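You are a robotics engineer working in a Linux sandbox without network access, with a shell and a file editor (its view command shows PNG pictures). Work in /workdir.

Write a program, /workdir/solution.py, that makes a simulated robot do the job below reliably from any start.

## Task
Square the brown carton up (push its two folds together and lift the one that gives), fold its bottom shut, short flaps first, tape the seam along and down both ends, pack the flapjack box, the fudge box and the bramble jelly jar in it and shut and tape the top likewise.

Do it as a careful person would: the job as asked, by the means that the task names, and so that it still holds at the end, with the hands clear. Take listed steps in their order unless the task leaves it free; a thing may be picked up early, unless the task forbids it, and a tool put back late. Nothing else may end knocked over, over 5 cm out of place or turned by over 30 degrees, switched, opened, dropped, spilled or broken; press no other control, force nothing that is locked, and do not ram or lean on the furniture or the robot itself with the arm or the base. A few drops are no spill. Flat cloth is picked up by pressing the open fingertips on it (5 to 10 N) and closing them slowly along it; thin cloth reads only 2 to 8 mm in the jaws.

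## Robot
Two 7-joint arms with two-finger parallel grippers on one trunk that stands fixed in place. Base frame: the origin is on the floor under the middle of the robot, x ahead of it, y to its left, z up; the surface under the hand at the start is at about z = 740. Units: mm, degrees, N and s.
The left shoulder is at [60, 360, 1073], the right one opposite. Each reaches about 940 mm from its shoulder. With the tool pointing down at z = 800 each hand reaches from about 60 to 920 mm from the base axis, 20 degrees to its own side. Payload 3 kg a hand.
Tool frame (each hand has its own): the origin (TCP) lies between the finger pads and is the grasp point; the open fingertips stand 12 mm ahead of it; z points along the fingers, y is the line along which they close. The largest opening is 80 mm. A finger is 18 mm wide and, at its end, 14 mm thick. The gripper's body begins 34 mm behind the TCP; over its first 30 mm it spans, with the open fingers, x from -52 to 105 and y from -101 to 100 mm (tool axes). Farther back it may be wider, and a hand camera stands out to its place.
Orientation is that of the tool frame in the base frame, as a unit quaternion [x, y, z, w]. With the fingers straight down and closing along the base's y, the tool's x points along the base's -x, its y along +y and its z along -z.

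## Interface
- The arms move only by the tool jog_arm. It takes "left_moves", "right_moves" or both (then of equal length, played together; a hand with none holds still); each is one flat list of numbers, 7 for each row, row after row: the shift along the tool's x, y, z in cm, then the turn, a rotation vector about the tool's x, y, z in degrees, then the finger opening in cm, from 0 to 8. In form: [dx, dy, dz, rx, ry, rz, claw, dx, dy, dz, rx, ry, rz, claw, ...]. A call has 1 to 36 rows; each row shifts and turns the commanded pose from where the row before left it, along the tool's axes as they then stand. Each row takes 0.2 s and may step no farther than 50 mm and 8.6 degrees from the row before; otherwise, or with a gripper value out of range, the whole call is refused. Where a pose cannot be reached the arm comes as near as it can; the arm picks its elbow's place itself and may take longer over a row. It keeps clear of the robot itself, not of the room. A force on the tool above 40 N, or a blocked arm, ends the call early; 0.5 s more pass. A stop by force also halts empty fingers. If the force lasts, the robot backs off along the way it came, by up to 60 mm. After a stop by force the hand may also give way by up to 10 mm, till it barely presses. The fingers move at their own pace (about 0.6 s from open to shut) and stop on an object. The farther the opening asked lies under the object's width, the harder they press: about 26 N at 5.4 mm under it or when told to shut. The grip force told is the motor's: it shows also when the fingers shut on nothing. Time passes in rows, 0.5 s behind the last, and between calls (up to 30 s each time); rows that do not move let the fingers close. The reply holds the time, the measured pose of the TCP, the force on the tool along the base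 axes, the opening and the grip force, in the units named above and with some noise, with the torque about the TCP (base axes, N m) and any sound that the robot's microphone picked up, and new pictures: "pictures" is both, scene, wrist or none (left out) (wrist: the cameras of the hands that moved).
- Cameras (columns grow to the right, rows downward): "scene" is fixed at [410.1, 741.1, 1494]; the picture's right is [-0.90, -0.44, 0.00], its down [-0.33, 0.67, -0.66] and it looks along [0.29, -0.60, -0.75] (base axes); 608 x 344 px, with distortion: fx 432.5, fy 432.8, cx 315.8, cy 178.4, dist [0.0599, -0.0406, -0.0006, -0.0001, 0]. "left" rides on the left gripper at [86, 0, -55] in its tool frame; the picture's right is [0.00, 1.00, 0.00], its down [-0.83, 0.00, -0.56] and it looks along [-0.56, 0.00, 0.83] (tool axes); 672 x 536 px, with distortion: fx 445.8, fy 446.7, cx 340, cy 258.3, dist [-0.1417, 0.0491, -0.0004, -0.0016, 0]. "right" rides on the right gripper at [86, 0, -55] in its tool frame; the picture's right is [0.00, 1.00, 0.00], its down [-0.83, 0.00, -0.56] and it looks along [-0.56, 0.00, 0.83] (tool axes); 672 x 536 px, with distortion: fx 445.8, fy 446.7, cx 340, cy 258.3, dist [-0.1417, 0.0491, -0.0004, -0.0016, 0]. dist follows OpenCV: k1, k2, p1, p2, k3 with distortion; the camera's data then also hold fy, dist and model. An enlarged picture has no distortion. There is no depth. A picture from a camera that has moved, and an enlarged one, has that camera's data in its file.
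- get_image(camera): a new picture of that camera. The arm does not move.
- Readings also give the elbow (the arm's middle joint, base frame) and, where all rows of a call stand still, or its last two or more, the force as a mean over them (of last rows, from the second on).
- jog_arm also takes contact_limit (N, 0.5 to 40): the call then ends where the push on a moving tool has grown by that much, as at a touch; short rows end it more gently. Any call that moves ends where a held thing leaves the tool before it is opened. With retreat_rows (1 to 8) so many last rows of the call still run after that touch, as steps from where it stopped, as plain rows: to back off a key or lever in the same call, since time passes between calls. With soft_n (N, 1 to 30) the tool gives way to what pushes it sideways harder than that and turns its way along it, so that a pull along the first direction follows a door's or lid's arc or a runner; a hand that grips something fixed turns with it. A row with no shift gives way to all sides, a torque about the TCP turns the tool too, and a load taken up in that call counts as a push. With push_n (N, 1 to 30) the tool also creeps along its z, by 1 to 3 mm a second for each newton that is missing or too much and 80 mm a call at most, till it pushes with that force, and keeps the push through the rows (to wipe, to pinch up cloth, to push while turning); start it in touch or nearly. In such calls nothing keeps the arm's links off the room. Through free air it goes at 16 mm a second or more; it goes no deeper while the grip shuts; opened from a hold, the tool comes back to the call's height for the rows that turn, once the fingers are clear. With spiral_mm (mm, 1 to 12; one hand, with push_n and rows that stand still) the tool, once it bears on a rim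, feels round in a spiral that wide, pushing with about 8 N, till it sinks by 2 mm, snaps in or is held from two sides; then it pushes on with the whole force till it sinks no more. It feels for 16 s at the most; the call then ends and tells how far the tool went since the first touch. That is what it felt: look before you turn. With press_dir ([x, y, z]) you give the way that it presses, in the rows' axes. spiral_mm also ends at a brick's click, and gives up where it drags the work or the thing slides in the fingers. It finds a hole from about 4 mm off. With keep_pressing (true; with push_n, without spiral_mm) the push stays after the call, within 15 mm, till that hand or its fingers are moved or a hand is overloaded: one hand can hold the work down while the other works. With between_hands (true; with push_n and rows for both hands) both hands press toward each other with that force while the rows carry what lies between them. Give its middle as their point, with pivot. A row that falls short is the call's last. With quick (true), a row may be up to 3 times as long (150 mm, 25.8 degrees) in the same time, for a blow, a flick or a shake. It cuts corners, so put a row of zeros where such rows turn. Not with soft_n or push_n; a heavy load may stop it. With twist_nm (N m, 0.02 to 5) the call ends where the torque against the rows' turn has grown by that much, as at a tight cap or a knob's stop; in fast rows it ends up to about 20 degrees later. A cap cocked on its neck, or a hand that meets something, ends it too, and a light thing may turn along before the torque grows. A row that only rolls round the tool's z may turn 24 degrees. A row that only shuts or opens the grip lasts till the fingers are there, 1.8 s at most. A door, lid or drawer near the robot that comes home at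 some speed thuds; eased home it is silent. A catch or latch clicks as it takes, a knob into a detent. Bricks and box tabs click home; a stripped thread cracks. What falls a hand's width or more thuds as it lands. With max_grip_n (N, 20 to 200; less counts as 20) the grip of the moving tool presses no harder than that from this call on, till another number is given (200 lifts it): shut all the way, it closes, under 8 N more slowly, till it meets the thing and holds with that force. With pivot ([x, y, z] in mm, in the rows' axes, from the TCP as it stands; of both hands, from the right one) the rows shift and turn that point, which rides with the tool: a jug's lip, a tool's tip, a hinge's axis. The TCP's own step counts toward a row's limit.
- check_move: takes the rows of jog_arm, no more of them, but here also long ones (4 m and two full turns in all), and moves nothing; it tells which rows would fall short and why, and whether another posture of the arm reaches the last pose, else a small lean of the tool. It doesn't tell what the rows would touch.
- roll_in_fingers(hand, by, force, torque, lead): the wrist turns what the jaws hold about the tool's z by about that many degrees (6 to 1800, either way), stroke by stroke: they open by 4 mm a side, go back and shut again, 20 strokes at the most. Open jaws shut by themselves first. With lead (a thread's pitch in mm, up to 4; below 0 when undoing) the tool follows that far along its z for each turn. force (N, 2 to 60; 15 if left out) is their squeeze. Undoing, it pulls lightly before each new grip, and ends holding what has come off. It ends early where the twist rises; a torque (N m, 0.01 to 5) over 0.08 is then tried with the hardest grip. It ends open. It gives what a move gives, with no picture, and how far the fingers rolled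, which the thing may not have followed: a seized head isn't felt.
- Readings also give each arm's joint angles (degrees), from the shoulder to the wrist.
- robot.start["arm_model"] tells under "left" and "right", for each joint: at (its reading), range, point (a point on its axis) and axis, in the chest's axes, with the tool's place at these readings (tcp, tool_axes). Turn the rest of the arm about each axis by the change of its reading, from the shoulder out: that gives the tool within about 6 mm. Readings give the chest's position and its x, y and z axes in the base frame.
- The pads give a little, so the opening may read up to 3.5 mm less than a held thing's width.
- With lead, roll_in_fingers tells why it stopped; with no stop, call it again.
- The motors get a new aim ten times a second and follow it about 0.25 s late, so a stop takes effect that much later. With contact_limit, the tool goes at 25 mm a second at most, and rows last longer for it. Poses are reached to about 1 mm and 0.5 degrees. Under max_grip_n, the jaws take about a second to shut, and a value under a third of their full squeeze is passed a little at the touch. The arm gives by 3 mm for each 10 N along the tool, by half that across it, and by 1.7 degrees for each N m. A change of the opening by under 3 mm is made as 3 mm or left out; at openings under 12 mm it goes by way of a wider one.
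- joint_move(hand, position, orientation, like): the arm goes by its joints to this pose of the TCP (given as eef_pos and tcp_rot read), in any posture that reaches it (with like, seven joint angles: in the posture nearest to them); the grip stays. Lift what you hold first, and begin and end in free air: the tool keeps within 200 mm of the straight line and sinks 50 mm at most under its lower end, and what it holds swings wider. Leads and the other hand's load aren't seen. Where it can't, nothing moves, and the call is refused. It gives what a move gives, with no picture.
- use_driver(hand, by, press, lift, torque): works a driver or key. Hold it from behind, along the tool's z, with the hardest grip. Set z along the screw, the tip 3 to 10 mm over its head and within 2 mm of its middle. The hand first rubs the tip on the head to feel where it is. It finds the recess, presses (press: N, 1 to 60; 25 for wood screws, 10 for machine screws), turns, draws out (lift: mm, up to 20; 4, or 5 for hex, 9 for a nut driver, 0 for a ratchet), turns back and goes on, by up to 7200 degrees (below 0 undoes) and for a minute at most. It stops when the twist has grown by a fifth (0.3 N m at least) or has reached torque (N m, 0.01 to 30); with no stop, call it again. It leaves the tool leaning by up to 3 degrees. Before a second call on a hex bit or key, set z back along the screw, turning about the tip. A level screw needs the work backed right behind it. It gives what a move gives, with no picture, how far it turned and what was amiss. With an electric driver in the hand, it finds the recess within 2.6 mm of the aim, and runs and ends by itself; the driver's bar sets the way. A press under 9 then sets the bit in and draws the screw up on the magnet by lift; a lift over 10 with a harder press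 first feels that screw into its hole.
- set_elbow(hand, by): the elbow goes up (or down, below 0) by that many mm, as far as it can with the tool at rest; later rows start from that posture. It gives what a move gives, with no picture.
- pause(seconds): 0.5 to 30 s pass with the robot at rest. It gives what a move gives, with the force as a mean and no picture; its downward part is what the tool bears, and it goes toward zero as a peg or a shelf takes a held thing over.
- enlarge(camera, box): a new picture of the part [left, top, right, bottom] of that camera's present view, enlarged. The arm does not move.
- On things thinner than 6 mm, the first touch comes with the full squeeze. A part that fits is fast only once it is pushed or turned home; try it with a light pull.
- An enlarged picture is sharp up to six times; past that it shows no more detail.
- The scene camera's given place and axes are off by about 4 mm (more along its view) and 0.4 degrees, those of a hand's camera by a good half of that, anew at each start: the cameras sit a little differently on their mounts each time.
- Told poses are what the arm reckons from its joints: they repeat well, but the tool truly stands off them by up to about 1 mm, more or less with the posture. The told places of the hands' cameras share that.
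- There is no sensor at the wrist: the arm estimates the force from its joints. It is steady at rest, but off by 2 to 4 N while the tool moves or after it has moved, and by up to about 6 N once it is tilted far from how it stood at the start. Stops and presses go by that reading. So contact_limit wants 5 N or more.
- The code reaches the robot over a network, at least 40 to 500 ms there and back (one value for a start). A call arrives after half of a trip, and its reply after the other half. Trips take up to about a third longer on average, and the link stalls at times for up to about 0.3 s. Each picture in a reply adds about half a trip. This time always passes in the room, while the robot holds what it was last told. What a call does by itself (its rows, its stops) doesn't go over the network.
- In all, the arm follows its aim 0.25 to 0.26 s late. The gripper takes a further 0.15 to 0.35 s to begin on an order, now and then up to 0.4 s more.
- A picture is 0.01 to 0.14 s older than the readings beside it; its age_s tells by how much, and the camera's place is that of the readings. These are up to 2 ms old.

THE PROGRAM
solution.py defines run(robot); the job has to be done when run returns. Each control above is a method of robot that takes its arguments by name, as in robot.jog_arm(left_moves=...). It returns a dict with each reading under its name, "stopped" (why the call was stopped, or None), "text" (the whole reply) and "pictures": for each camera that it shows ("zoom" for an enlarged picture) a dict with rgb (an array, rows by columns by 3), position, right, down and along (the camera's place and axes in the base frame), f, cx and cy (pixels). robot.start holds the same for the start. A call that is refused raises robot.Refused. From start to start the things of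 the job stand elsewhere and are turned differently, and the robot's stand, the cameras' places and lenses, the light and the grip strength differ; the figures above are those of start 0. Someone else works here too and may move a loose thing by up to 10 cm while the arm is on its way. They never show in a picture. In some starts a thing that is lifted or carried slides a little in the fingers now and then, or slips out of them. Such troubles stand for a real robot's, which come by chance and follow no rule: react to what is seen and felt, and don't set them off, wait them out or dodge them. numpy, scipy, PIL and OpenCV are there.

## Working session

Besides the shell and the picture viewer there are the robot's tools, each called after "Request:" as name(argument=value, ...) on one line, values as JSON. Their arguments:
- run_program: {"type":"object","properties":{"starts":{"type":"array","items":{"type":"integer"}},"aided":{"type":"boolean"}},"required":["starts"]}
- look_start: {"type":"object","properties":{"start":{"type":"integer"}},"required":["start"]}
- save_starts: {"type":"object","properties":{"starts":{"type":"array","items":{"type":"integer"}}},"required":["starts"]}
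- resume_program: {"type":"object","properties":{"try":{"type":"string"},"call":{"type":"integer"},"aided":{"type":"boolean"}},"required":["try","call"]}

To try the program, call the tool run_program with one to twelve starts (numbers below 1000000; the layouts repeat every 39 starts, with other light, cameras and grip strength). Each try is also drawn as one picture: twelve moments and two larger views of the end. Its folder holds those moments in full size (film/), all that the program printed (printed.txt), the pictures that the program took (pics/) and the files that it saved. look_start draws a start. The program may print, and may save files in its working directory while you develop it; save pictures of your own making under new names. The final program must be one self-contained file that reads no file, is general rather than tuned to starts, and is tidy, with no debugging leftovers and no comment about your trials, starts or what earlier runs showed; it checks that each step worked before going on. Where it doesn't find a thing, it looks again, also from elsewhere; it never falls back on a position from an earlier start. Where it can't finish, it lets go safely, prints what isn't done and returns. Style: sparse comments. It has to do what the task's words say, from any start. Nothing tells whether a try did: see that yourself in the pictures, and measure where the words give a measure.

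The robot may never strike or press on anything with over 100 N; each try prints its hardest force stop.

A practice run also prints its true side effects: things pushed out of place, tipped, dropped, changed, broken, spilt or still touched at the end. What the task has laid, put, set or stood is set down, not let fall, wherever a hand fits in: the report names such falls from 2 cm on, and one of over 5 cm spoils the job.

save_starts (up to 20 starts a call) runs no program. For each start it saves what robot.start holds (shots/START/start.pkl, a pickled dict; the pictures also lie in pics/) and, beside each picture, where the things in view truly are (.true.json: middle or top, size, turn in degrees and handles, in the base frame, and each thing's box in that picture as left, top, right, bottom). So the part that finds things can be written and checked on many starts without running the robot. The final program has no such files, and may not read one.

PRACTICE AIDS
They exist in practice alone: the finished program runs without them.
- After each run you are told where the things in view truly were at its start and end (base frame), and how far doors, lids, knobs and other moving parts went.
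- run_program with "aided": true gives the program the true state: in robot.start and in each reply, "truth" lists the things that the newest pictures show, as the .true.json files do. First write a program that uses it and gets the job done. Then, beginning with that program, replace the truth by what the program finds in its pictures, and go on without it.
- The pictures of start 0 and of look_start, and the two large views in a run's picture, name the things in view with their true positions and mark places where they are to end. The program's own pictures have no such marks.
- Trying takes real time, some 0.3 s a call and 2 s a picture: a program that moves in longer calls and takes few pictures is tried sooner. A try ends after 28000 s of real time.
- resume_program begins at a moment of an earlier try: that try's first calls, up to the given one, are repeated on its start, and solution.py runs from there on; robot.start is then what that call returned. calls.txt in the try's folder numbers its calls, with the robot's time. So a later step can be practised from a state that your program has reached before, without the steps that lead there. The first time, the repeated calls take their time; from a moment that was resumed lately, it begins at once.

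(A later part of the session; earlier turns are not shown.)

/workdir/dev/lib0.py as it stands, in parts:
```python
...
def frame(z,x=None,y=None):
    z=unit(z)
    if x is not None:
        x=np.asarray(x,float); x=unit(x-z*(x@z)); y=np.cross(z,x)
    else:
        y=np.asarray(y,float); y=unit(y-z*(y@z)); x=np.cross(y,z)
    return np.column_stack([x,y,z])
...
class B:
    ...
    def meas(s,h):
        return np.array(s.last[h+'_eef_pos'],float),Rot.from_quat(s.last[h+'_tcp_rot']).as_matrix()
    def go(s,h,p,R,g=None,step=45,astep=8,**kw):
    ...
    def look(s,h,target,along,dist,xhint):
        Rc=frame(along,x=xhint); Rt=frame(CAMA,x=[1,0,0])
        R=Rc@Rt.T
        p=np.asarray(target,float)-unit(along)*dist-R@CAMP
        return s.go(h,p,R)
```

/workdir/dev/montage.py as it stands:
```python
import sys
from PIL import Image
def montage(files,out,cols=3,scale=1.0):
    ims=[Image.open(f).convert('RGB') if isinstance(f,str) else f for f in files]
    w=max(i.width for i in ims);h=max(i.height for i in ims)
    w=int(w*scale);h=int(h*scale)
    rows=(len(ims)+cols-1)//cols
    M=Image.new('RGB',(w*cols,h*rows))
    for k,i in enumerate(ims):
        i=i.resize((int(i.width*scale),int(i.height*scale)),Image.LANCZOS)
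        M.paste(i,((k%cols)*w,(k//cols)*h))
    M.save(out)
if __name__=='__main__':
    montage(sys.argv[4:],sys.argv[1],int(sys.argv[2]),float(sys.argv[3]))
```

Request:
run_program(starts=[0], aided=true)

```text
start 0: the program ran to its end; ended at 11 s after 10 calls; force stops 0; side effects: none; picture: runs/004_start0/film.png
truly, at the start (base frame, mm): brown carton middle [575.0, 116.0, 754.0], turned -89.0 degrees; flapjack box middle [686.0, 405.0, 772.0], turned -178.0 degrees; brown carton inside top [530.0, 115.0, 835.0], turned -89.0 degrees; fudge box middle [464.0, 384.0, 770.0], turned -12.0 degrees; bramble jelly jar middle [476.0, 290.0, 783.0], turned -123.0 degrees; brown carton back bottom flap middle [486.0, -46.0, 763.0], turned to 0.0 degrees (shut 90.0, open 0.0); brown carton back wall middle [577.0, -44.0, 763.0], turned to 178.0 degrees (shut 90.0, open 0.0); brown carton front bottom flap middle [483.0, 114.0, 754.0], turned to 0.0 degrees (shut 90.0, open 0.0); packing board middle [576.0, 16.0, 746.0], turned -89.0 degrees; brown carton left bottom flap middle [487.0, 150.0, 760.0], turned to 0.0 degrees (shut 90.0, open 0.0); brown carton left wall middle [574.0, 151.0, 760.0], turned to 2.0 degrees (shut 90.0, open 0.0); brown carton back top flap middle [668.0, -43.0, 763.0], turned to 0.0 degrees (shut 90.0, open 0.0); brown carton front top flap middle [666.0, 117.0, 754.0], turned to 0.0 degrees (shut 90.0, open 0.0); brown carton left top flap middle [662.0, 152.0, 760.0], turned to 0.0 degrees (shut 90.0, open 0.0); blue tape gun middle [584.0, -287.0, 781.0], turned 6.0 degrees
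truly, at the end (base frame, mm): brown carton middle [575.0, 116.0, 754.0], turned -89.0 degrees; flapjack box middle [686.0, 405.0, 772.0], turned -178.0 degrees; brown carton inside top [530.0, 115.0, 835.0], turned -89.0 degrees; fudge box middle [464.0, 384.0, 770.0], turned -12.0 degrees; bramble jelly jar middle [476.0, 290.0, 783.0], turned -123.0 degrees; blue tape gun middle [584.0, -287.0, 781.0], turned 6.0 degrees; brown carton back wall middle [577.0, -44.0, 763.0], turned to 178.0 degrees (shut 90.0, open 0.0); brown carton back bottom flap middle [486.0, -46.0, 763.0], turned to 0.0 degrees (shut 90.0, open 0.0); brown carton back top flap middle [668.0, -43.0, 763.0], turned to 0.0 degrees (shut 90.0, open 0.0); packing board middle [576.0, 16.0, 746.0], turned -89.0 degrees; brown carton front bottom flap middle [483.0, 114.0, 754.0], turned to 0.0 degrees (shut 90.0, open 0.0); brown carton front top flap middle [666.0, 117.0, 754.0], turned to 0.0 degrees (shut 90.0, open 0.0); brown carton left wall middle [574.0, 151.0, 760.0], turned to 2.0 degrees (shut 90.0, open 0.0); brown carton left bottom flap middle [487.0, 150.0, 760.0], turned to 0.0 degrees (shut 90.0, open 0.0); brown carton left top flap middle [662.0, 152.0, 760.0], turned to 0.0 degrees (shut 90.0, open 0.0)
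truly, parts that move: brown carton back bottom flap turns from 90 (shut) to 0 (open) degrees: 0 at the start, 0 to 0 on the way, 0 at the end; brown carton back wall turns from 90 (shut) to 0 (open) degrees: 178 at the start, 178 to 178 on the way, 178 at the end; brown carton front bottom flap turns from 90 (shut) to 0 (open) degrees: 0 at the start, 0 to 0 on the way, 0 at the end; brown carton left bottom flap turns from 90 (shut) to 0 (open) degrees: 0 at the start, 0 to 0 on the way, 0 at the end; brown carton left wall turns from 90 (shut) to 0 (open) degrees: 2 at the start, 2 to 2 on the way, 2 at the end; brown carton back top flap turns from 90 (shut) to 0 (open) degrees: 0 at the start, 0 to 0 on the way, 0 at the end; brown carton front top flap turns from 90 (shut) to 0 (open) degrees: 0 at the start, 0 to 0 on the way, 0 at the end; brown carton left top flap turns from 90 (shut) to 0 (open) degrees: 0 at the start, 0 to 0 on the way, 0 at the end
/workdir/runs/004_start0 True 3.13.15 (main, Aug  5 2026, 12:25:43) [GCC 15.3.0]
['Refused', 'start']
right err [-37.2 -31.7 -10.8] [0.  2.5 0.2] None [42.3, 57.3, 2.7, 27.6, -10.7, 86.4, 43.6]
right err [-34.   27.8   4.5] [ 0.2 -2.8 -0.5] stopped in row 12 (right hand): the arm was blocked (forearm on something outside); the commanded pose is now the measured one [11.8, 20.8, -3.2, 95.4, 5.3, 94.9, 6.8]
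taken
right err [-28.9  29.3  10.6] [ 0.2 -2.8 -0.5] None [9.6, 48.4, -2.9, 65.8, 5.7, 97.1, 5.6]
right err [-29.7  27.1   3.8] [-0.4 -2.8  1.4] None [38.1, 20.8, -8.3, 114.7, -28.8, 67.7, 48.1]
```

```bash
cd /workdir; ls -R runs/004_start0; cat runs/004_start0/calls.txt | cut -c1-300; python3 dev/montage.py tmp/m.png 3 0.9 runs/004_start0/pics/00[1-9]*.png
```

```text
runs/004_start0:
calls.txt
film
film.png
pics
printed.txt
solution.py

runs/004_start0/film:
00_0s.png
01_0s.png
02_0s.png
03_7s.png
04_7s.png
05_7s.png
06_7s.png
07_7s.png
08_7s.png
09_11s.png
10_11s.png
11_11s.png

runs/004_start0/pics:
000_left.json
000_left.png
000_right.json
000_right.png
000_scene.json
000_scene.png
002_right.json
002_right.png
003_zoom.json
003_zoom.png
004_zoom.json
004_zoom.png
007_right.json
007_right.png
009_right.json
009_right.png
011_right.json
011_right.png
1 2.2 s jog_arm
2 2.3 s get_image
3 2.4 s enlarge
4 2.6 s enlarge
5 7.1 s jog_arm
6 7.2 s get_image
7 8.6 s jog_arm
8 8.7 s get_image
9 10.5 s jog_arm
10 10.6 s get_image
```

View /workdir/runs/004_start0/film.png

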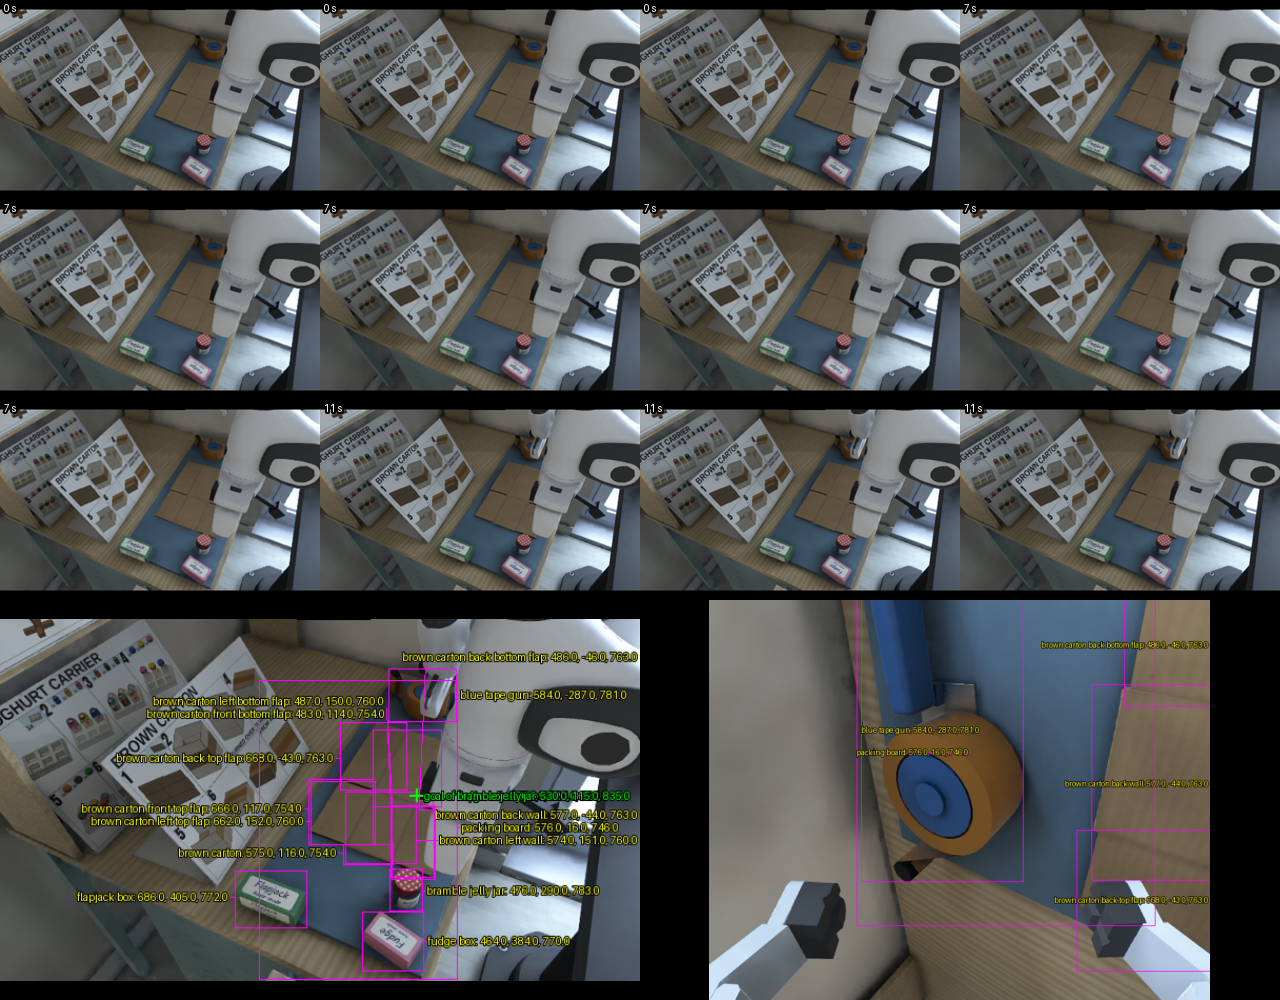

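View /workdir/tmp/m.png

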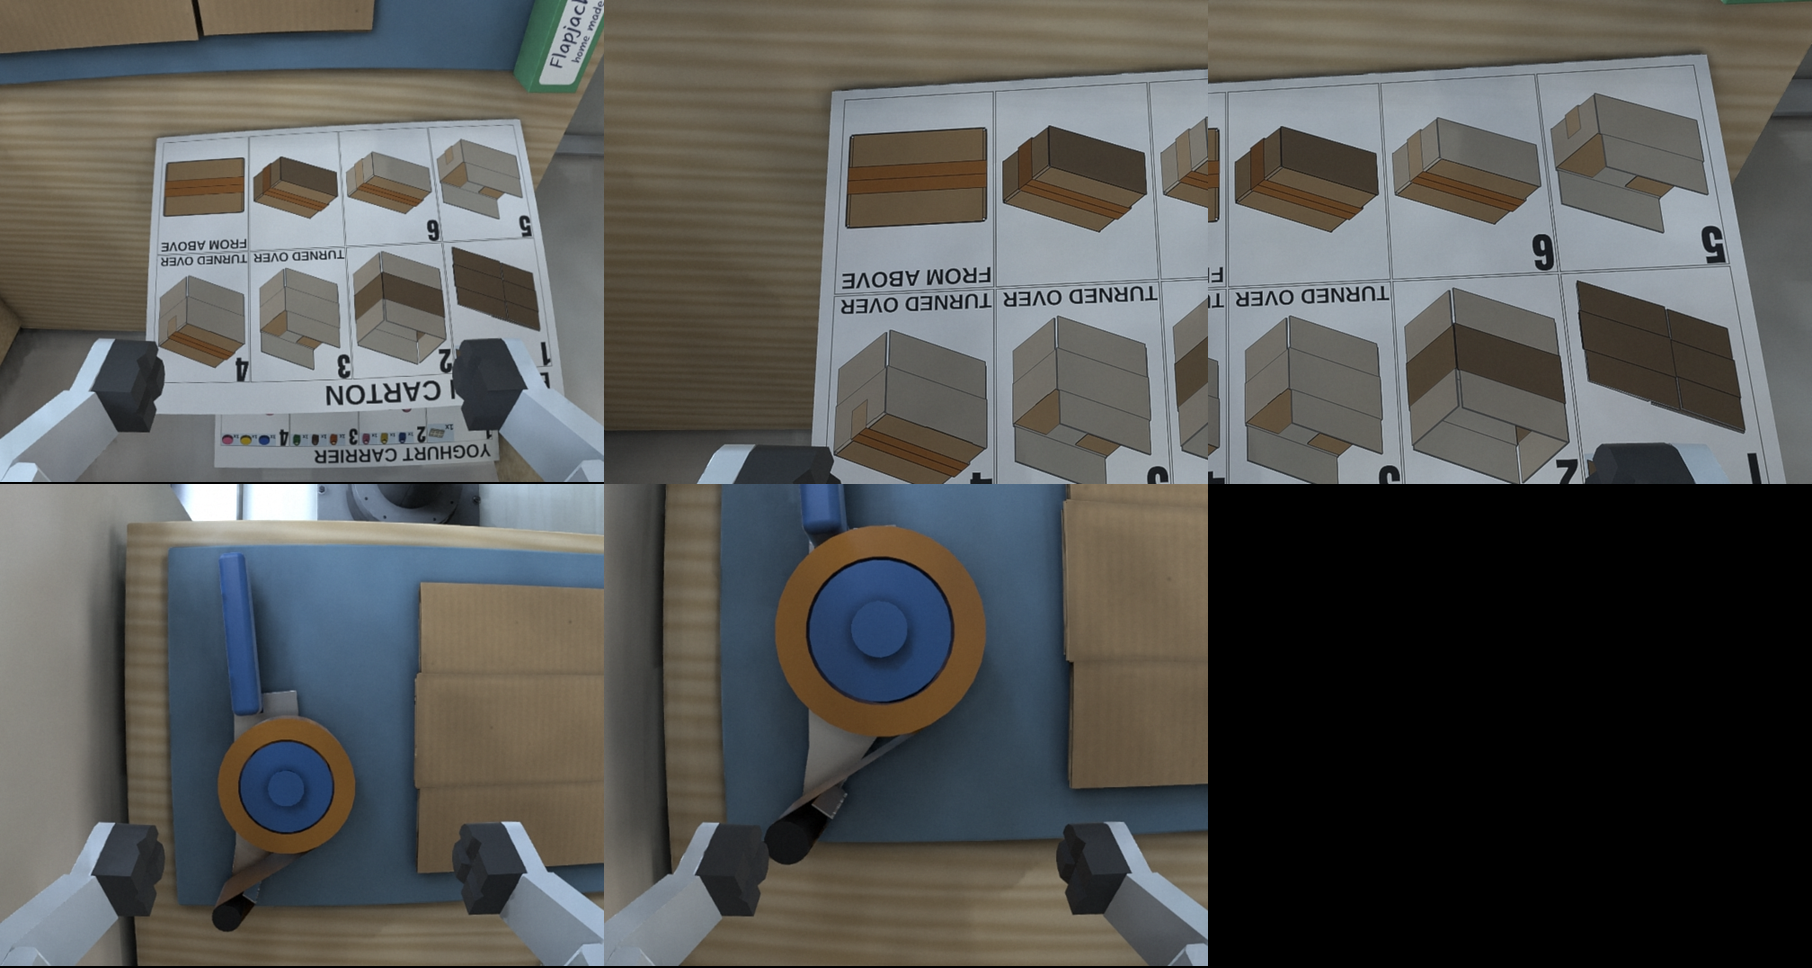

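```bash
cd /workdir
cat > dev/e1.py <<'E'
def run(robot):
    b=B(robot)
    def sync(h): b.cmd[h]=b.meas(h)
    b.look('left',[500,-430,950],[0.1,-0.9,-0.35],800,[0,0,-1]); sync('left')
    robot.get_image(camera='left')
    b.go('left',[422,346,1044],frame([0,0,-1],x=[-1,0,0])); sync('left')
    def zoom(p,half):
        c=robot.get_image(camera='right')['pictures']['right']
        d=np.array(p)-c['position']; z=d@c['along']
        u=c['cx']+c['f']*(d@c['right'])/z; v=c['cy']+c['f']*(d@c['down'])/z
        robot.enlarge(camera='right',box=[int(u-half),int(v-half*.8),int(u+half),int(v+half*.8)])
    b.look('right',[705,-310,781],[0.0,-0.75,-0.66],220,[-1,0,0]); sync('right')
    zoom([705,-310,781],110)
    b.look('right',[705,-310,781],[-0.45,-0.45,-0.75],220,[-1,0,0]); sync('right')
    zoom([705,-310,781],110)
    b.look('right',[520,-310,781],[0.2,-0.75,-0.6],260,[-1,0,0]); sync('right')
    zoom([520,-310,781],160)
E
cat dev/lib0.py dev/e1.py > solution.py
```

```text
(no output)
```

Request:
run_program(starts=[0])

```text
start 0: the program ran to its end; ended at 12 s after 12 calls; force stops 0; side effects: none; picture: runs/005_start0/film.png
truly, at the start (base frame, mm): brown carton middle [575.0, 116.0, 754.0], turned -89.0 degrees; flapjack box middle [686.0, 405.0, 772.0], turned -178.0 degrees; brown carton inside top [530.0, 115.0, 835.0], turned -89.0 degrees; fudge box middle [464.0, 384.0, 770.0], turned -12.0 degrees; bramble jelly jar middle [476.0, 290.0, 783.0], turned -123.0 degrees; brown carton back bottom flap middle [486.0, -46.0, 763.0], turned to 0.0 degrees (shut 90.0, open 0.0); brown carton back wall middle [577.0, -44.0, 763.0], turned to 178.0 degrees (shut 90.0, open 0.0); brown carton front bottom flap middle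 [483.0, 114.0, 754.0], turned to 0.0 degrees (shut 90.0, open 0.0); packing board middle [576.0, 16.0, 746.0], turned -89.0 degrees; brown carton left bottom flap middle [487.0, 150.0, 760.0], turned to 0.0 degrees (shut 90.0, open 0.0); brown carton left wall middle [574.0, 151.0, 760.0], turned to 2.0 degrees (shut 90.0, open 0.0); brown carton back top flap middle [668.0, -43.0, 763.0], turned to 0.0 degrees (shut 90.0, open 0.0); brown carton front top flap middle [666.0, 117.0, 754.0], turned to 0.0 degrees (shut 90.0, open 0.0); brown carton left top flap middle [662.0, 152.0, 760.0], turned to 0.0 degrees (shut 90.0, open 0.0); blue tape gun middle [584.0, -287.0, 781.0], turned 6.0 degrees
truly, at the end (base frame, mm): brown carton middle [575.0, 116.0, 754.0], turned -89.0 degrees; flapjack box middle [686.0, 405.0, 772.0], turned -178.0 degrees; brown carton inside top [530.0, 115.0, 835.0], turned -89.0 degrees; fudge box middle [464.0, 384.0, 770.0], turned -12.0 degrees; bramble jelly jar middle [476.0, 290.0, 783.0], turned -123.0 degrees; blue tape gun middle [584.0, -287.0, 781.0], turned 6.0 degrees; brown carton back bottom flap middle [486.0, -46.0, 763.0], turned to 0.0 degrees (shut 90.0, open 0.0); brown carton back wall middle [577.0, -44.0, 763.0], turned to 178.0 degrees (shut 90.0, open 0.0); brown carton back top flap middle [668.0, -43.0, 763.0], turned to 0.0 degrees (shut 90.0, open 0.0); packing board middle [576.0, 16.0, 746.0], turned -89.0 degrees; brown carton front bottom flap middle [483.0, 114.0, 754.0], turned to 0.0 degrees (shut 90.0, open 0.0); brown carton left bottom flap middle [487.0, 150.0, 760.0], turned to 0.0 degrees (shut 90.0, open 0.0); brown carton front top flap middle [666.0, 117.0, 754.0], turned to 0.0 degrees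 (shut 90.0, open 0.0); brown carton left wall middle [574.0, 151.0, 760.0], turned to 2.0 degrees (shut 90.0, open 0.0); brown carton left top flap middle [662.0, 152.0, 760.0], turned to 0.0 degrees (shut 90.0, open 0.0)
truly, parts that move: brown carton back bottom flap turns from 90 (shut) to 0 (open) degrees: 0 at the start, 0 to 0 on the way, 0 at the end; brown carton back wall turns from 90 (shut) to 0 (open) degrees: 178 at the start, 178 to 178 on the way, 178 at the end; brown carton front bottom flap turns from 90 (shut) to 0 (open) degrees: 0 at the start, 0 to 0 on the way, 0 at the end; brown carton left bottom flap turns from 90 (shut) to 0 (open) degrees: 0 at the start, 0 to 0 on the way, 0 at the end; brown carton left wall turns from 90 (shut) to 0 (open) degrees: 2 at the start, 2 to 2 on the way, 2 at the end; brown carton back top flap turns from 90 (shut) to 0 (open) degrees: 0 at the start, 0 to 0 on the way, 0 at the end; brown carton front top flap turns from 90 (shut) to 0 (open) degrees: 0 at the start, 0 to 0 on the way, 0 at the end; brown carton left top flap turns from 90 (shut) to 0 (open) degrees: 0 at the start, 0 to 0 on the way, 0 at the end
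left err [-0.5  0.3  0.6] [ 0.  -0.   0.2] None [38.0, -40.8, -22.1, 135.8, 18.2, 68.0, -69.6]
left err [-0.7 -0.5 -0.6] [ 0.1  0.1 -0.5] None [1.5, -31.6, 0.8, 153.8, 0.6, 57.9, 2.3]
right err [-54.6  47.   39.5] [-9.8 -6.8 -3.1] None [26.4, 70.9, -8.1, 30.8, -14.1, 118.3, 30.7]
right err [-108.3   93.1   42.3] [  4.  -34.1   7.1] None [26.4, 72.0, -8.8, 28.9, -13.5, 119.2, 30.2]
right err [-0.  -0.4 -0.2] [-0.   0.2  0.3] None [43.5, 35.8, -13.7, 99.8, -18.7, 93.4, 47.4]
```

```bash
cd /workdir; ls runs/005_start0/pics; python3 dev/montage.py tmp/m.png 3 0.9 runs/005_start0/pics/00[1-9]_left.png runs/005_start0/pics/0*zoom.png runs/005_start0/pics/01*right.png
```

```text
000_left.json
000_left.png
000_right.json
000_right.png
000_scene.json
000_scene.png
002_left.json
002_left.png
006_right.json
006_right.png
007_zoom.json
007_zoom.png
009_right.json
009_right.png
010_zoom.json
010_zoom.png
013_right.json
013_right.png
014_zoom.json
014_zoom.png
```

View /workdir/tmp/m.png

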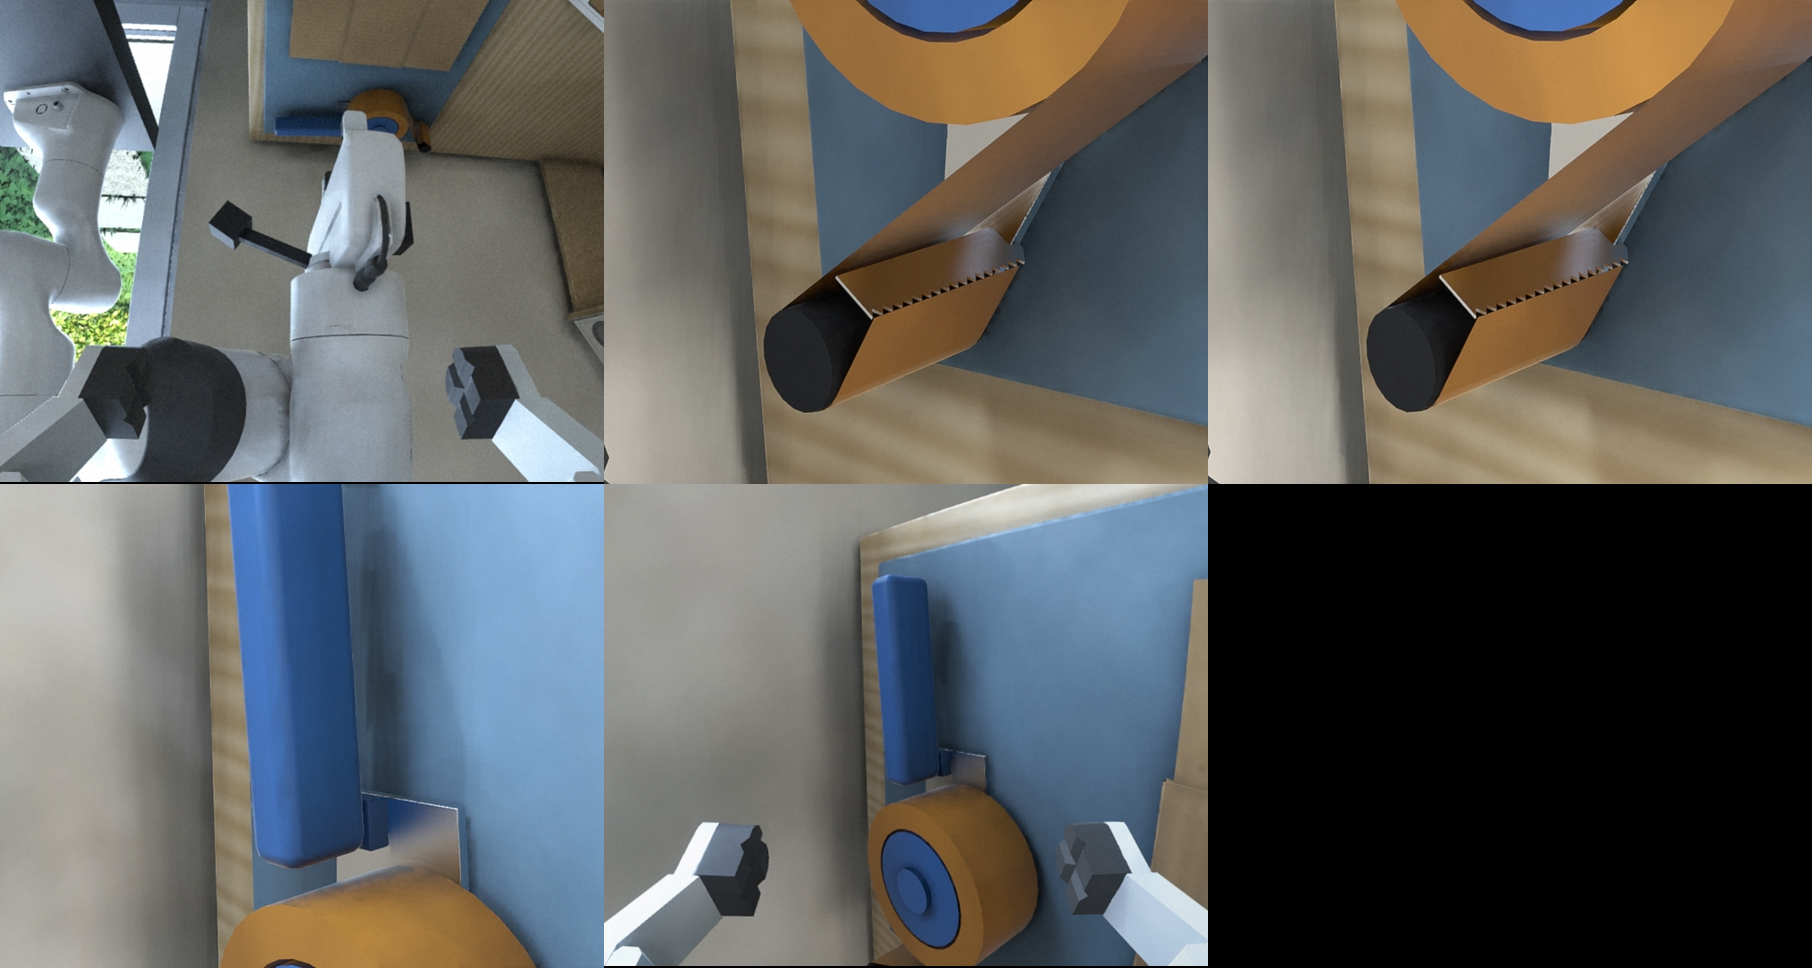

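```bash
cd /workdir; cat > dev/cam.py <<'E'
import json,numpy as np,cv2
from PIL import Image
np.set_printoptions(precision=1, suppress=True, linewidth=200)
def load(f):
    f=f.replace('.png','')
    c=json.load(open(f+'.json')); c['rgb']=np.array(Image.open(f+'.png').convert('RGB'))
    for k in ('position','right','down','along'): c[k]=np.array(c[k],float)
    return c
def KD(c):
    K=np.array([[c['f'],0,c['cx']],[0,c.get('fy',c['f']),c['cy']],[0,0,1.]])
    return K,np.array(c.get('dist',[0,0,0,0,0]),float)
def ray(c,uv):
    K,D=KD(c)
    n=cv2.undistortPointsIter(np.array(uv,float).reshape(-1,1,2),K,D,None,None,(3,30,1e-6)).reshape(-1,2) if hasattr(cv2,'undistortPointsIter') else cv2.undistortPoints(np.array(uv,float).reshape(-1,1,2),K,D).reshape(-1,2)
    return n[:,:1]*c['right']+n[:,1:]*c['down']+c['along']
def onz(c,uv,z):
    d=ray(c,uv); return c['position']+d*((z-c['position'][2])/d[:,2:])
def proj(c,P):
    K,D=KD(c); d=np.asarray(P,float)-c['position']; z=d@c['along']
    x=d@c['right']/z; y=d@c['down']/z; r2=x*x+y*y
    k=1+D[0]*r2+D[1]*r2**2+D[4]*r2**3
    xd=x*k+2*D[2]*x*y+D[3]*(r2+2*x*x); yd=y*k+D[2]*(r2+2*y*y)+2*D[3]*x*y
    return np.stack([K[0,0]*xd+K[0,2],K[1,1]*yd+K[1,2]],-1)
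def tri(obs):
    A=np.zeros((3,3));b=np.zeros(3)
    for c,uv in obs:
        d=ray(c,uv)[0]; d/=np.linalg.norm(d); M=np.eye(3)-np.outer(d,d); A+=M; b+=M@c['position']
    return np.linalg.solve(A,b)
def rect(c,o,ex,ey,xr,yr,s=3,grid=10):
    """picture on the plane o+a*ex+b*ey; a to the right, b upward"""
    a=np.arange(xr[0],xr[1],1/s); b=np.arange(yr[1],yr[0],-1/s)
    P=np.array(o,float)+a[None,:,None]*np.array(ex,float)+b[:,None,None]*np.array(ey,float)
    uv=proj(c,P).astype(np.float32)
    im=cv2.remap(c['rgb'],uv[...,0],uv[...,1],cv2.INTER_CUBIC)
    if grid:
        ov=im.copy()
        for g in range(int(np.ceil(xr[0]/grid))*grid,int(xr[1]),grid):
            u=int((g-xr[0])*s); cv2.line(ov,(u,0),(u,im.shape[0]),(255,255,0) if g%(5*grid)==0 else (255,255,255),1)
        for g in range(int(np.ceil(yr[0]/grid))*grid,int(yr[1]),grid):
            v=int((yr[1]-g)*s); cv2.line(ov,(0,v),(im.shape[1],v),(255,255,0) if g%(5*grid)==0 else (255,255,255),1)
        im=cv2.addWeighted(im,.75,ov,.25,0)
        for g in range(int(np.ceil(xr[0]/grid))*grid,int(xr[1]),grid):
            if g%(5*grid)==0: cv2.putText(im,str(g),(int((g-xr[0])*s),12),0,.4,(255,255,0),1)
        for g in range(int(np.ceil(yr[0]/grid))*grid,int(yr[1]),grid):
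            if g%(5*grid)==0: cv2.putText(im,str(g),(0,int((yr[1]-g)*s)),0,.4,(255,255,0),1)
    return im
E
python3 - <<'E'
import sys; sys.path.insert(0,'dev')
from cam import *
a=load('runs/004_start0/pics/007_right'); b=load('runs/004_start0/pics/009_right'); z=load('runs/005_start0/pics/007_zoom'); h=load('runs/005_start0/pics/013_right'); h2=load('runs/005_start0/pics/014_zoom')
l=load('runs/005_start0/pics/002_left')
print(z['rgb'].shape,z['position'],z['f'])
ex=[np.cos(np.radians(6)),np.sin(np.radians(6)),0]; ey=[-ex[1],ex[0],0]
ims=[rect(a,[584,-287,796],ex,ey,(-170,170),(-75,75),3),rect(b,[584,-287,808],ex,ey,(-170,170),(-75,75),3),rect(z,[584,-287,808],ex,ey,(-170,170),(-75,75),3)]
Image.fromarray(np.vstack(ims)).save('tmp/m.png')
# table edge at wall, board corner
print(onz(h,[(861-604)/.9,(538-484)/.9],740),onz(h,[(873-604)/.9,(950-484)/.9],740),onz(h,[(880-604)/.9,(565-484)/.9],752))
print(onz(a,[(127/.9,(522-484)/.9),(140/.9,(950-484)/.9),(600/.9,(528-484)/.9),(168/.9,(547-484)/.9)],740))
E
```

```text
(538, 672, 3) [ 639.7 -112.1  969.9] 1324.7
[[ 382.4 -430.   740. ]] [[ 815.6 -430.1  740. ]] [[ 413.6 -383.3  752. ]]
[[ 381.1 -431.9  740. ]
 [ 806.3 -426.2  740. ]
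 [ 374.3   32.7  740. ]
 [ 406.6 -390.8  740. ]]
```

View /workdir/tmp/m.png

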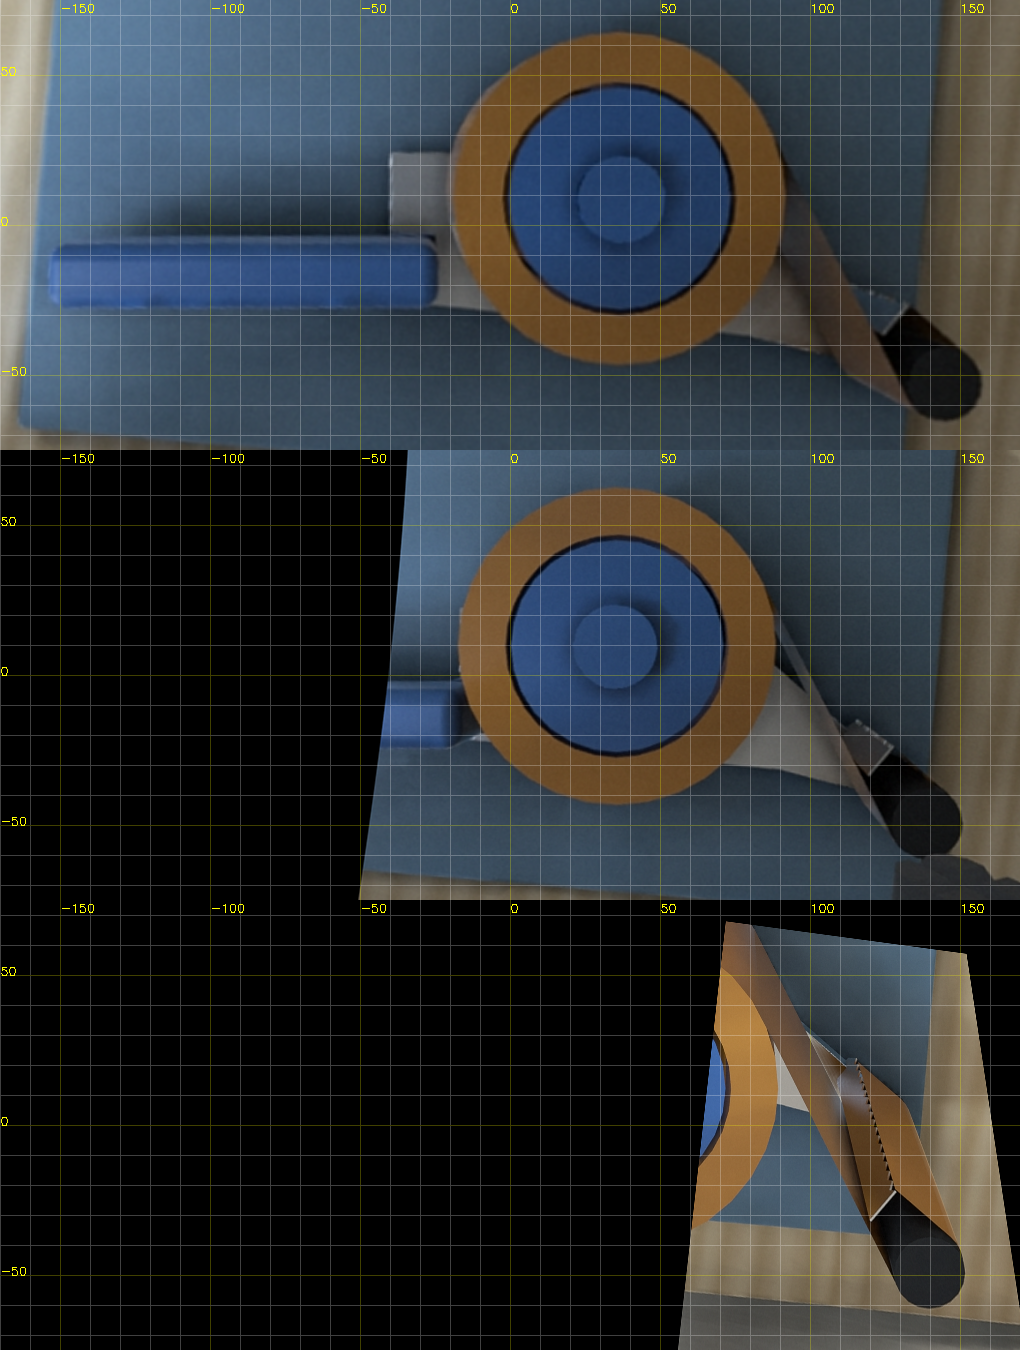

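```bash
cd /workdir
cat > dev/e1.py <<'E'
def run(robot):
    import pickle
    b=B(robot)
    def sync(h): b.cmd[h]=b.meas(h)
    out=[]
    b.look('left',[500,-100,1060],[0.0,-1,0],560,[0,0,1]); sync('left')
    for xd,g in (([-1,0,0],80),([0,1,0],80),([0,-1,0],0)):
        b.go('right',[500,-100,1000],frame([0,0,-1],x=xd),g=g)
        robot.pause(seconds=1)
        r=robot.enlarge(camera='left',box=[200,140,480,364])
        out.append((b.meas('right'),r['pictures']['zoom']))
    pickle.dump(out,open('hand.pkl','wb'))
    print(robot.check_move(right_moves=[0,0,0,0,0,0,8,-60,0,0,0,0,0,8])['text'])
    print(b.last['text'])
    print({k:v for k,v in b.last.items() if k not in('text','pictures')})
E
cat dev/lib0.py dev/e1.py > solution.py
```

```text
(no output)
```

Request:
run_program(starts=[0])

```text
start 0: the program ran to its end; ended at 18 s after 11 calls; force stops 0; side effects: none; picture: runs/006_start0/film.png
truly, at the start (base frame, mm): brown carton middle [575.0, 116.0, 754.0], turned -89.0 degrees; flapjack box middle [686.0, 405.0, 772.0], turned -178.0 degrees; brown carton inside top [530.0, 115.0, 835.0], turned -89.0 degrees; fudge box middle [464.0, 384.0, 770.0], turned -12.0 degrees; bramble jelly jar middle [476.0, 290.0, 783.0], turned -123.0 degrees; brown carton back bottom flap middle [486.0, -46.0, 763.0], turned to 0.0 degrees (shut 90.0, open 0.0); brown carton back wall middle [577.0, -44.0, 763.0], turned to 178.0 degrees (shut 90.0, open 0.0); brown carton front bottom flap middle [483.0, 114.0, 754.0], turned to 0.0 degrees (shut 90.0, open 0.0); packing board middle [576.0, 16.0, 746.0], turned -89.0 degrees; brown carton left bottom flap middle [487.0, 150.0, 760.0], turned to 0.0 degrees (shut 90.0, open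 0.0); brown carton left wall middle [574.0, 151.0, 760.0], turned to 2.0 degrees (shut 90.0, open 0.0); brown carton back top flap middle [668.0, -43.0, 763.0], turned to 0.0 degrees (shut 90.0, open 0.0); brown carton front top flap middle [666.0, 117.0, 754.0], turned to 0.0 degrees (shut 90.0, open 0.0); brown carton left top flap middle [662.0, 152.0, 760.0], turned to 0.0 degrees (shut 90.0, open 0.0); blue tape gun middle [584.0, -287.0, 781.0], turned 6.0 degrees
truly, at the end (base frame, mm): brown carton middle [575.0, 116.0, 754.0], turned -89.0 degrees; flapjack box middle [686.0, 405.0, 772.0], turned -178.0 degrees; brown carton inside top [530.0, 115.0, 835.0], turned -89.0 degrees; fudge box middle [464.0, 384.0, 770.0], turned -12.0 degrees; bramble jelly jar middle [476.0, 290.0, 783.0], turned -123.0 degrees; brown carton back bottom flap middle [486.0, -46.0, 763.0], turned to 0.0 degrees (shut 90.0, open 0.0); brown carton back wall middle [577.0, -44.0, 763.0], turned to 178.0 degrees (shut 90.0, open 0.0); packing board middle [576.0, 16.0, 746.0], turned -89.0 degrees; brown carton back top flap middle [668.0, -43.0, 763.0], turned to 0.0 degrees (shut 90.0, open 0.0); blue tape gun middle [584.0, -287.0, 781.0], turned 6.0 degrees; brown carton front bottom flap middle [483.0, 114.0, 754.0], turned to 0.0 degrees (shut 90.0, open 0.0); brown carton left bottom flap middle [487.0, 150.0, 760.0], turned to 0.0 degrees (shut 90.0, open 0.0); brown carton left wall middle [574.0, 151.0, 760.0], turned to 2.0 degrees (shut 90.0, open 0.0); brown carton front top flap middle [666.0, 117.0, 754.0], turned to 0.0 degrees (shut 90.0, open 0.0); brown carton left top flap middle [662.0, 152.0, 760.0], turned to 0.0 degrees (shut 90.0, open 0.0)
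truly, parts that move: brown carton back bottom flap turns from 90 (shut) to 0 (open) degrees: 0 at the start, 0 to 0 on the way, 0 at the end; brown carton back wall turns from 90 (shut) to 0 (open) degrees: 178 at the start, 178 to 178 on the way, 178 at the end; brown carton front bottom flap turns from 90 (shut) to 0 (open) degrees: 0 at the start, 0 to 0 on the way, 0 at the end; brown carton left bottom flap turns from 90 (shut) to 0 (open) degrees: 0 at the start, 0 to 0 on the way, 0 at the end; brown carton left wall turns from 90 (shut) to 0 (open) degrees: 2 at the start, 2 to 2 on the way, 2 at the end; brown carton back top flap turns from 90 (shut) to 0 (open) degrees: 0 at the start, 0 to 0 on the way, 0 at the end; brown carton front top flap turns from 90 (shut) to 0 (open) degrees: 0 at the start, 0 to 0 on the way, 0 at the end; brown carton left top flap turns from 90 (shut) to 0 (open) degrees: 0 at the start, 0 to 0 on the way, 0 at the end
3] [-0.1  0.1 -0.2] None [30.3, -1.1, 0.2, 131.2, 0.1, 50.0, 30.2]
right err [ 0.1  0.1 -0.1] [-0.1 -0.1  0.1] None [-61.2, -36.9, 85.6, 128.4, 42.3, 62.5, 90.6]
right err [0.2 0.1 0. ] [   0.1    0.1 -131.9] None [-75.8, -98.8, 68.8, 124.0, 85.5, 112.4, 118.9]
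right hand would fall short: row 2 (row 2: joint 2, 4 at its end (1 is at the shoulder); short by 281.0 mm and 0.0 degrees; no clear posture reaches the last pose from here; it does with the tool turned by [30.0, -1.0, 0.0] degrees about the base axes)
time: 16.1
left_eef_pos: [500.4, 366.9, 1019.3]
left_tcp_rot: [0.329, -0.333, 0.625, 0.625]
left_contact_force: [4.5, -1.6, -1.3]
left_wrist_torque: [-0.16, -0.34, -0.69]
left_gripper_width: 80.0
left_grasp_force: 0.1
left_joint angles: [-15.0, 33.9, -14.5, 124.9, 80.7, 138.9, 24.3]
left_elbow: [289.2, 443.0, 1291.1]
right_eef_pos: [500.2, -99.9, 1000.0]
right_tcp_rot: [0.934, 0.358, 0.001, 0.0]
right_contact_force: [0.7, -0.3, 0.1]
right_wrist_torque: [0.3, -0.12, -0.06]
right_gripper_width: 0.0
right_grasp_force: 20.3
right_joint angles: [-75.8, -98.8, 68.8, 124.0, 85.5, 112.4, 118.9]
right_elbow: [57.0, -34.0, 1054.1]
right hand out of reach, approached as far as the arm can: row 7 (row 7: joint 2, 7 at its end (1 is at the shoulder); short by 1.0 mm and 7.0 degrees)
right joints allow a turn about the tool's z of: [0.0, -330.0]
chest position: [0.1, -0.1, 1072.9]
chest axes: [[1.0, 0.0001, 0.0], [-0.0001, 1.0, 0.0], [0.0, 0.0, 1.0]]
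{'stopped': None, 'time': 16.1, 'left_eef_pos': [500.4, 366.9, 1019.3], 'left_tcp_rot': [0.329, -0.333, 0.625, 0.625], 'left_contact_force': [4.5, -1.6, -1.3], 'left_wrist_torque': [-0.16, -0.34, -0.69], 'left_gripper_width': 80.0, 'left_grasp_force': 0.1, 'left_joint angles': [-15.0, 33.9, -14.5, 124.9, 80.7, 138.9, 24.3], 'left_elbow': [289.2, 443.0, 1291.1], 'right_eef_pos': [500.2, -99.9, 1000.0], 'right_tcp_rot': [0.934, 0.358, 0.001, 0.0], 'right_contact_force': [0.7, -0.3, 0.1], 'right_wrist_torque': [0.3, -0.12, -0.06], 'right_gripper_width': 0.0, 'right_grasp_force': 20.3, 'right_joint angles': [-75.8, -98.8, 68.8, 124.0, 85.5, 112.4, 118.9], 'right_elbow': [57.0, -34.0, 1054.1], 'right hand out of reach, approached as far as the arm can': 'row 7 (row 7: joint 2, 7 at its end (1 is at the shoulder); short by 1.0 mm and 7.0 degrees)', "right joints allow a turn about the tool's z of": [0.0, -330.0], 'chest position': [0.1, -0.1, 1072.9], 'chest axes': [[1.0, 0.0001, 0.0], [-0.0001, 1.0, 0.0], [0.0, 0.0, 1.0]]}
```

```bash
cd /workdir; python3 - <<'E'
import sys,pickle; sys.path.insert(0,'dev')
from cam import *
o=pickle.load(open('runs/006_start0/hand.pkl','rb'))
ims=[]
for k,((p,R),c) in enumerate(o[:2]):
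    ims.append(rect(c,p,R[:,k],-R[:,2],(-140,160),(-25,240),2.5))
Image.fromarray(np.hstack(ims)).save('tmp/m.png')
E
```

```text
(no output)
```

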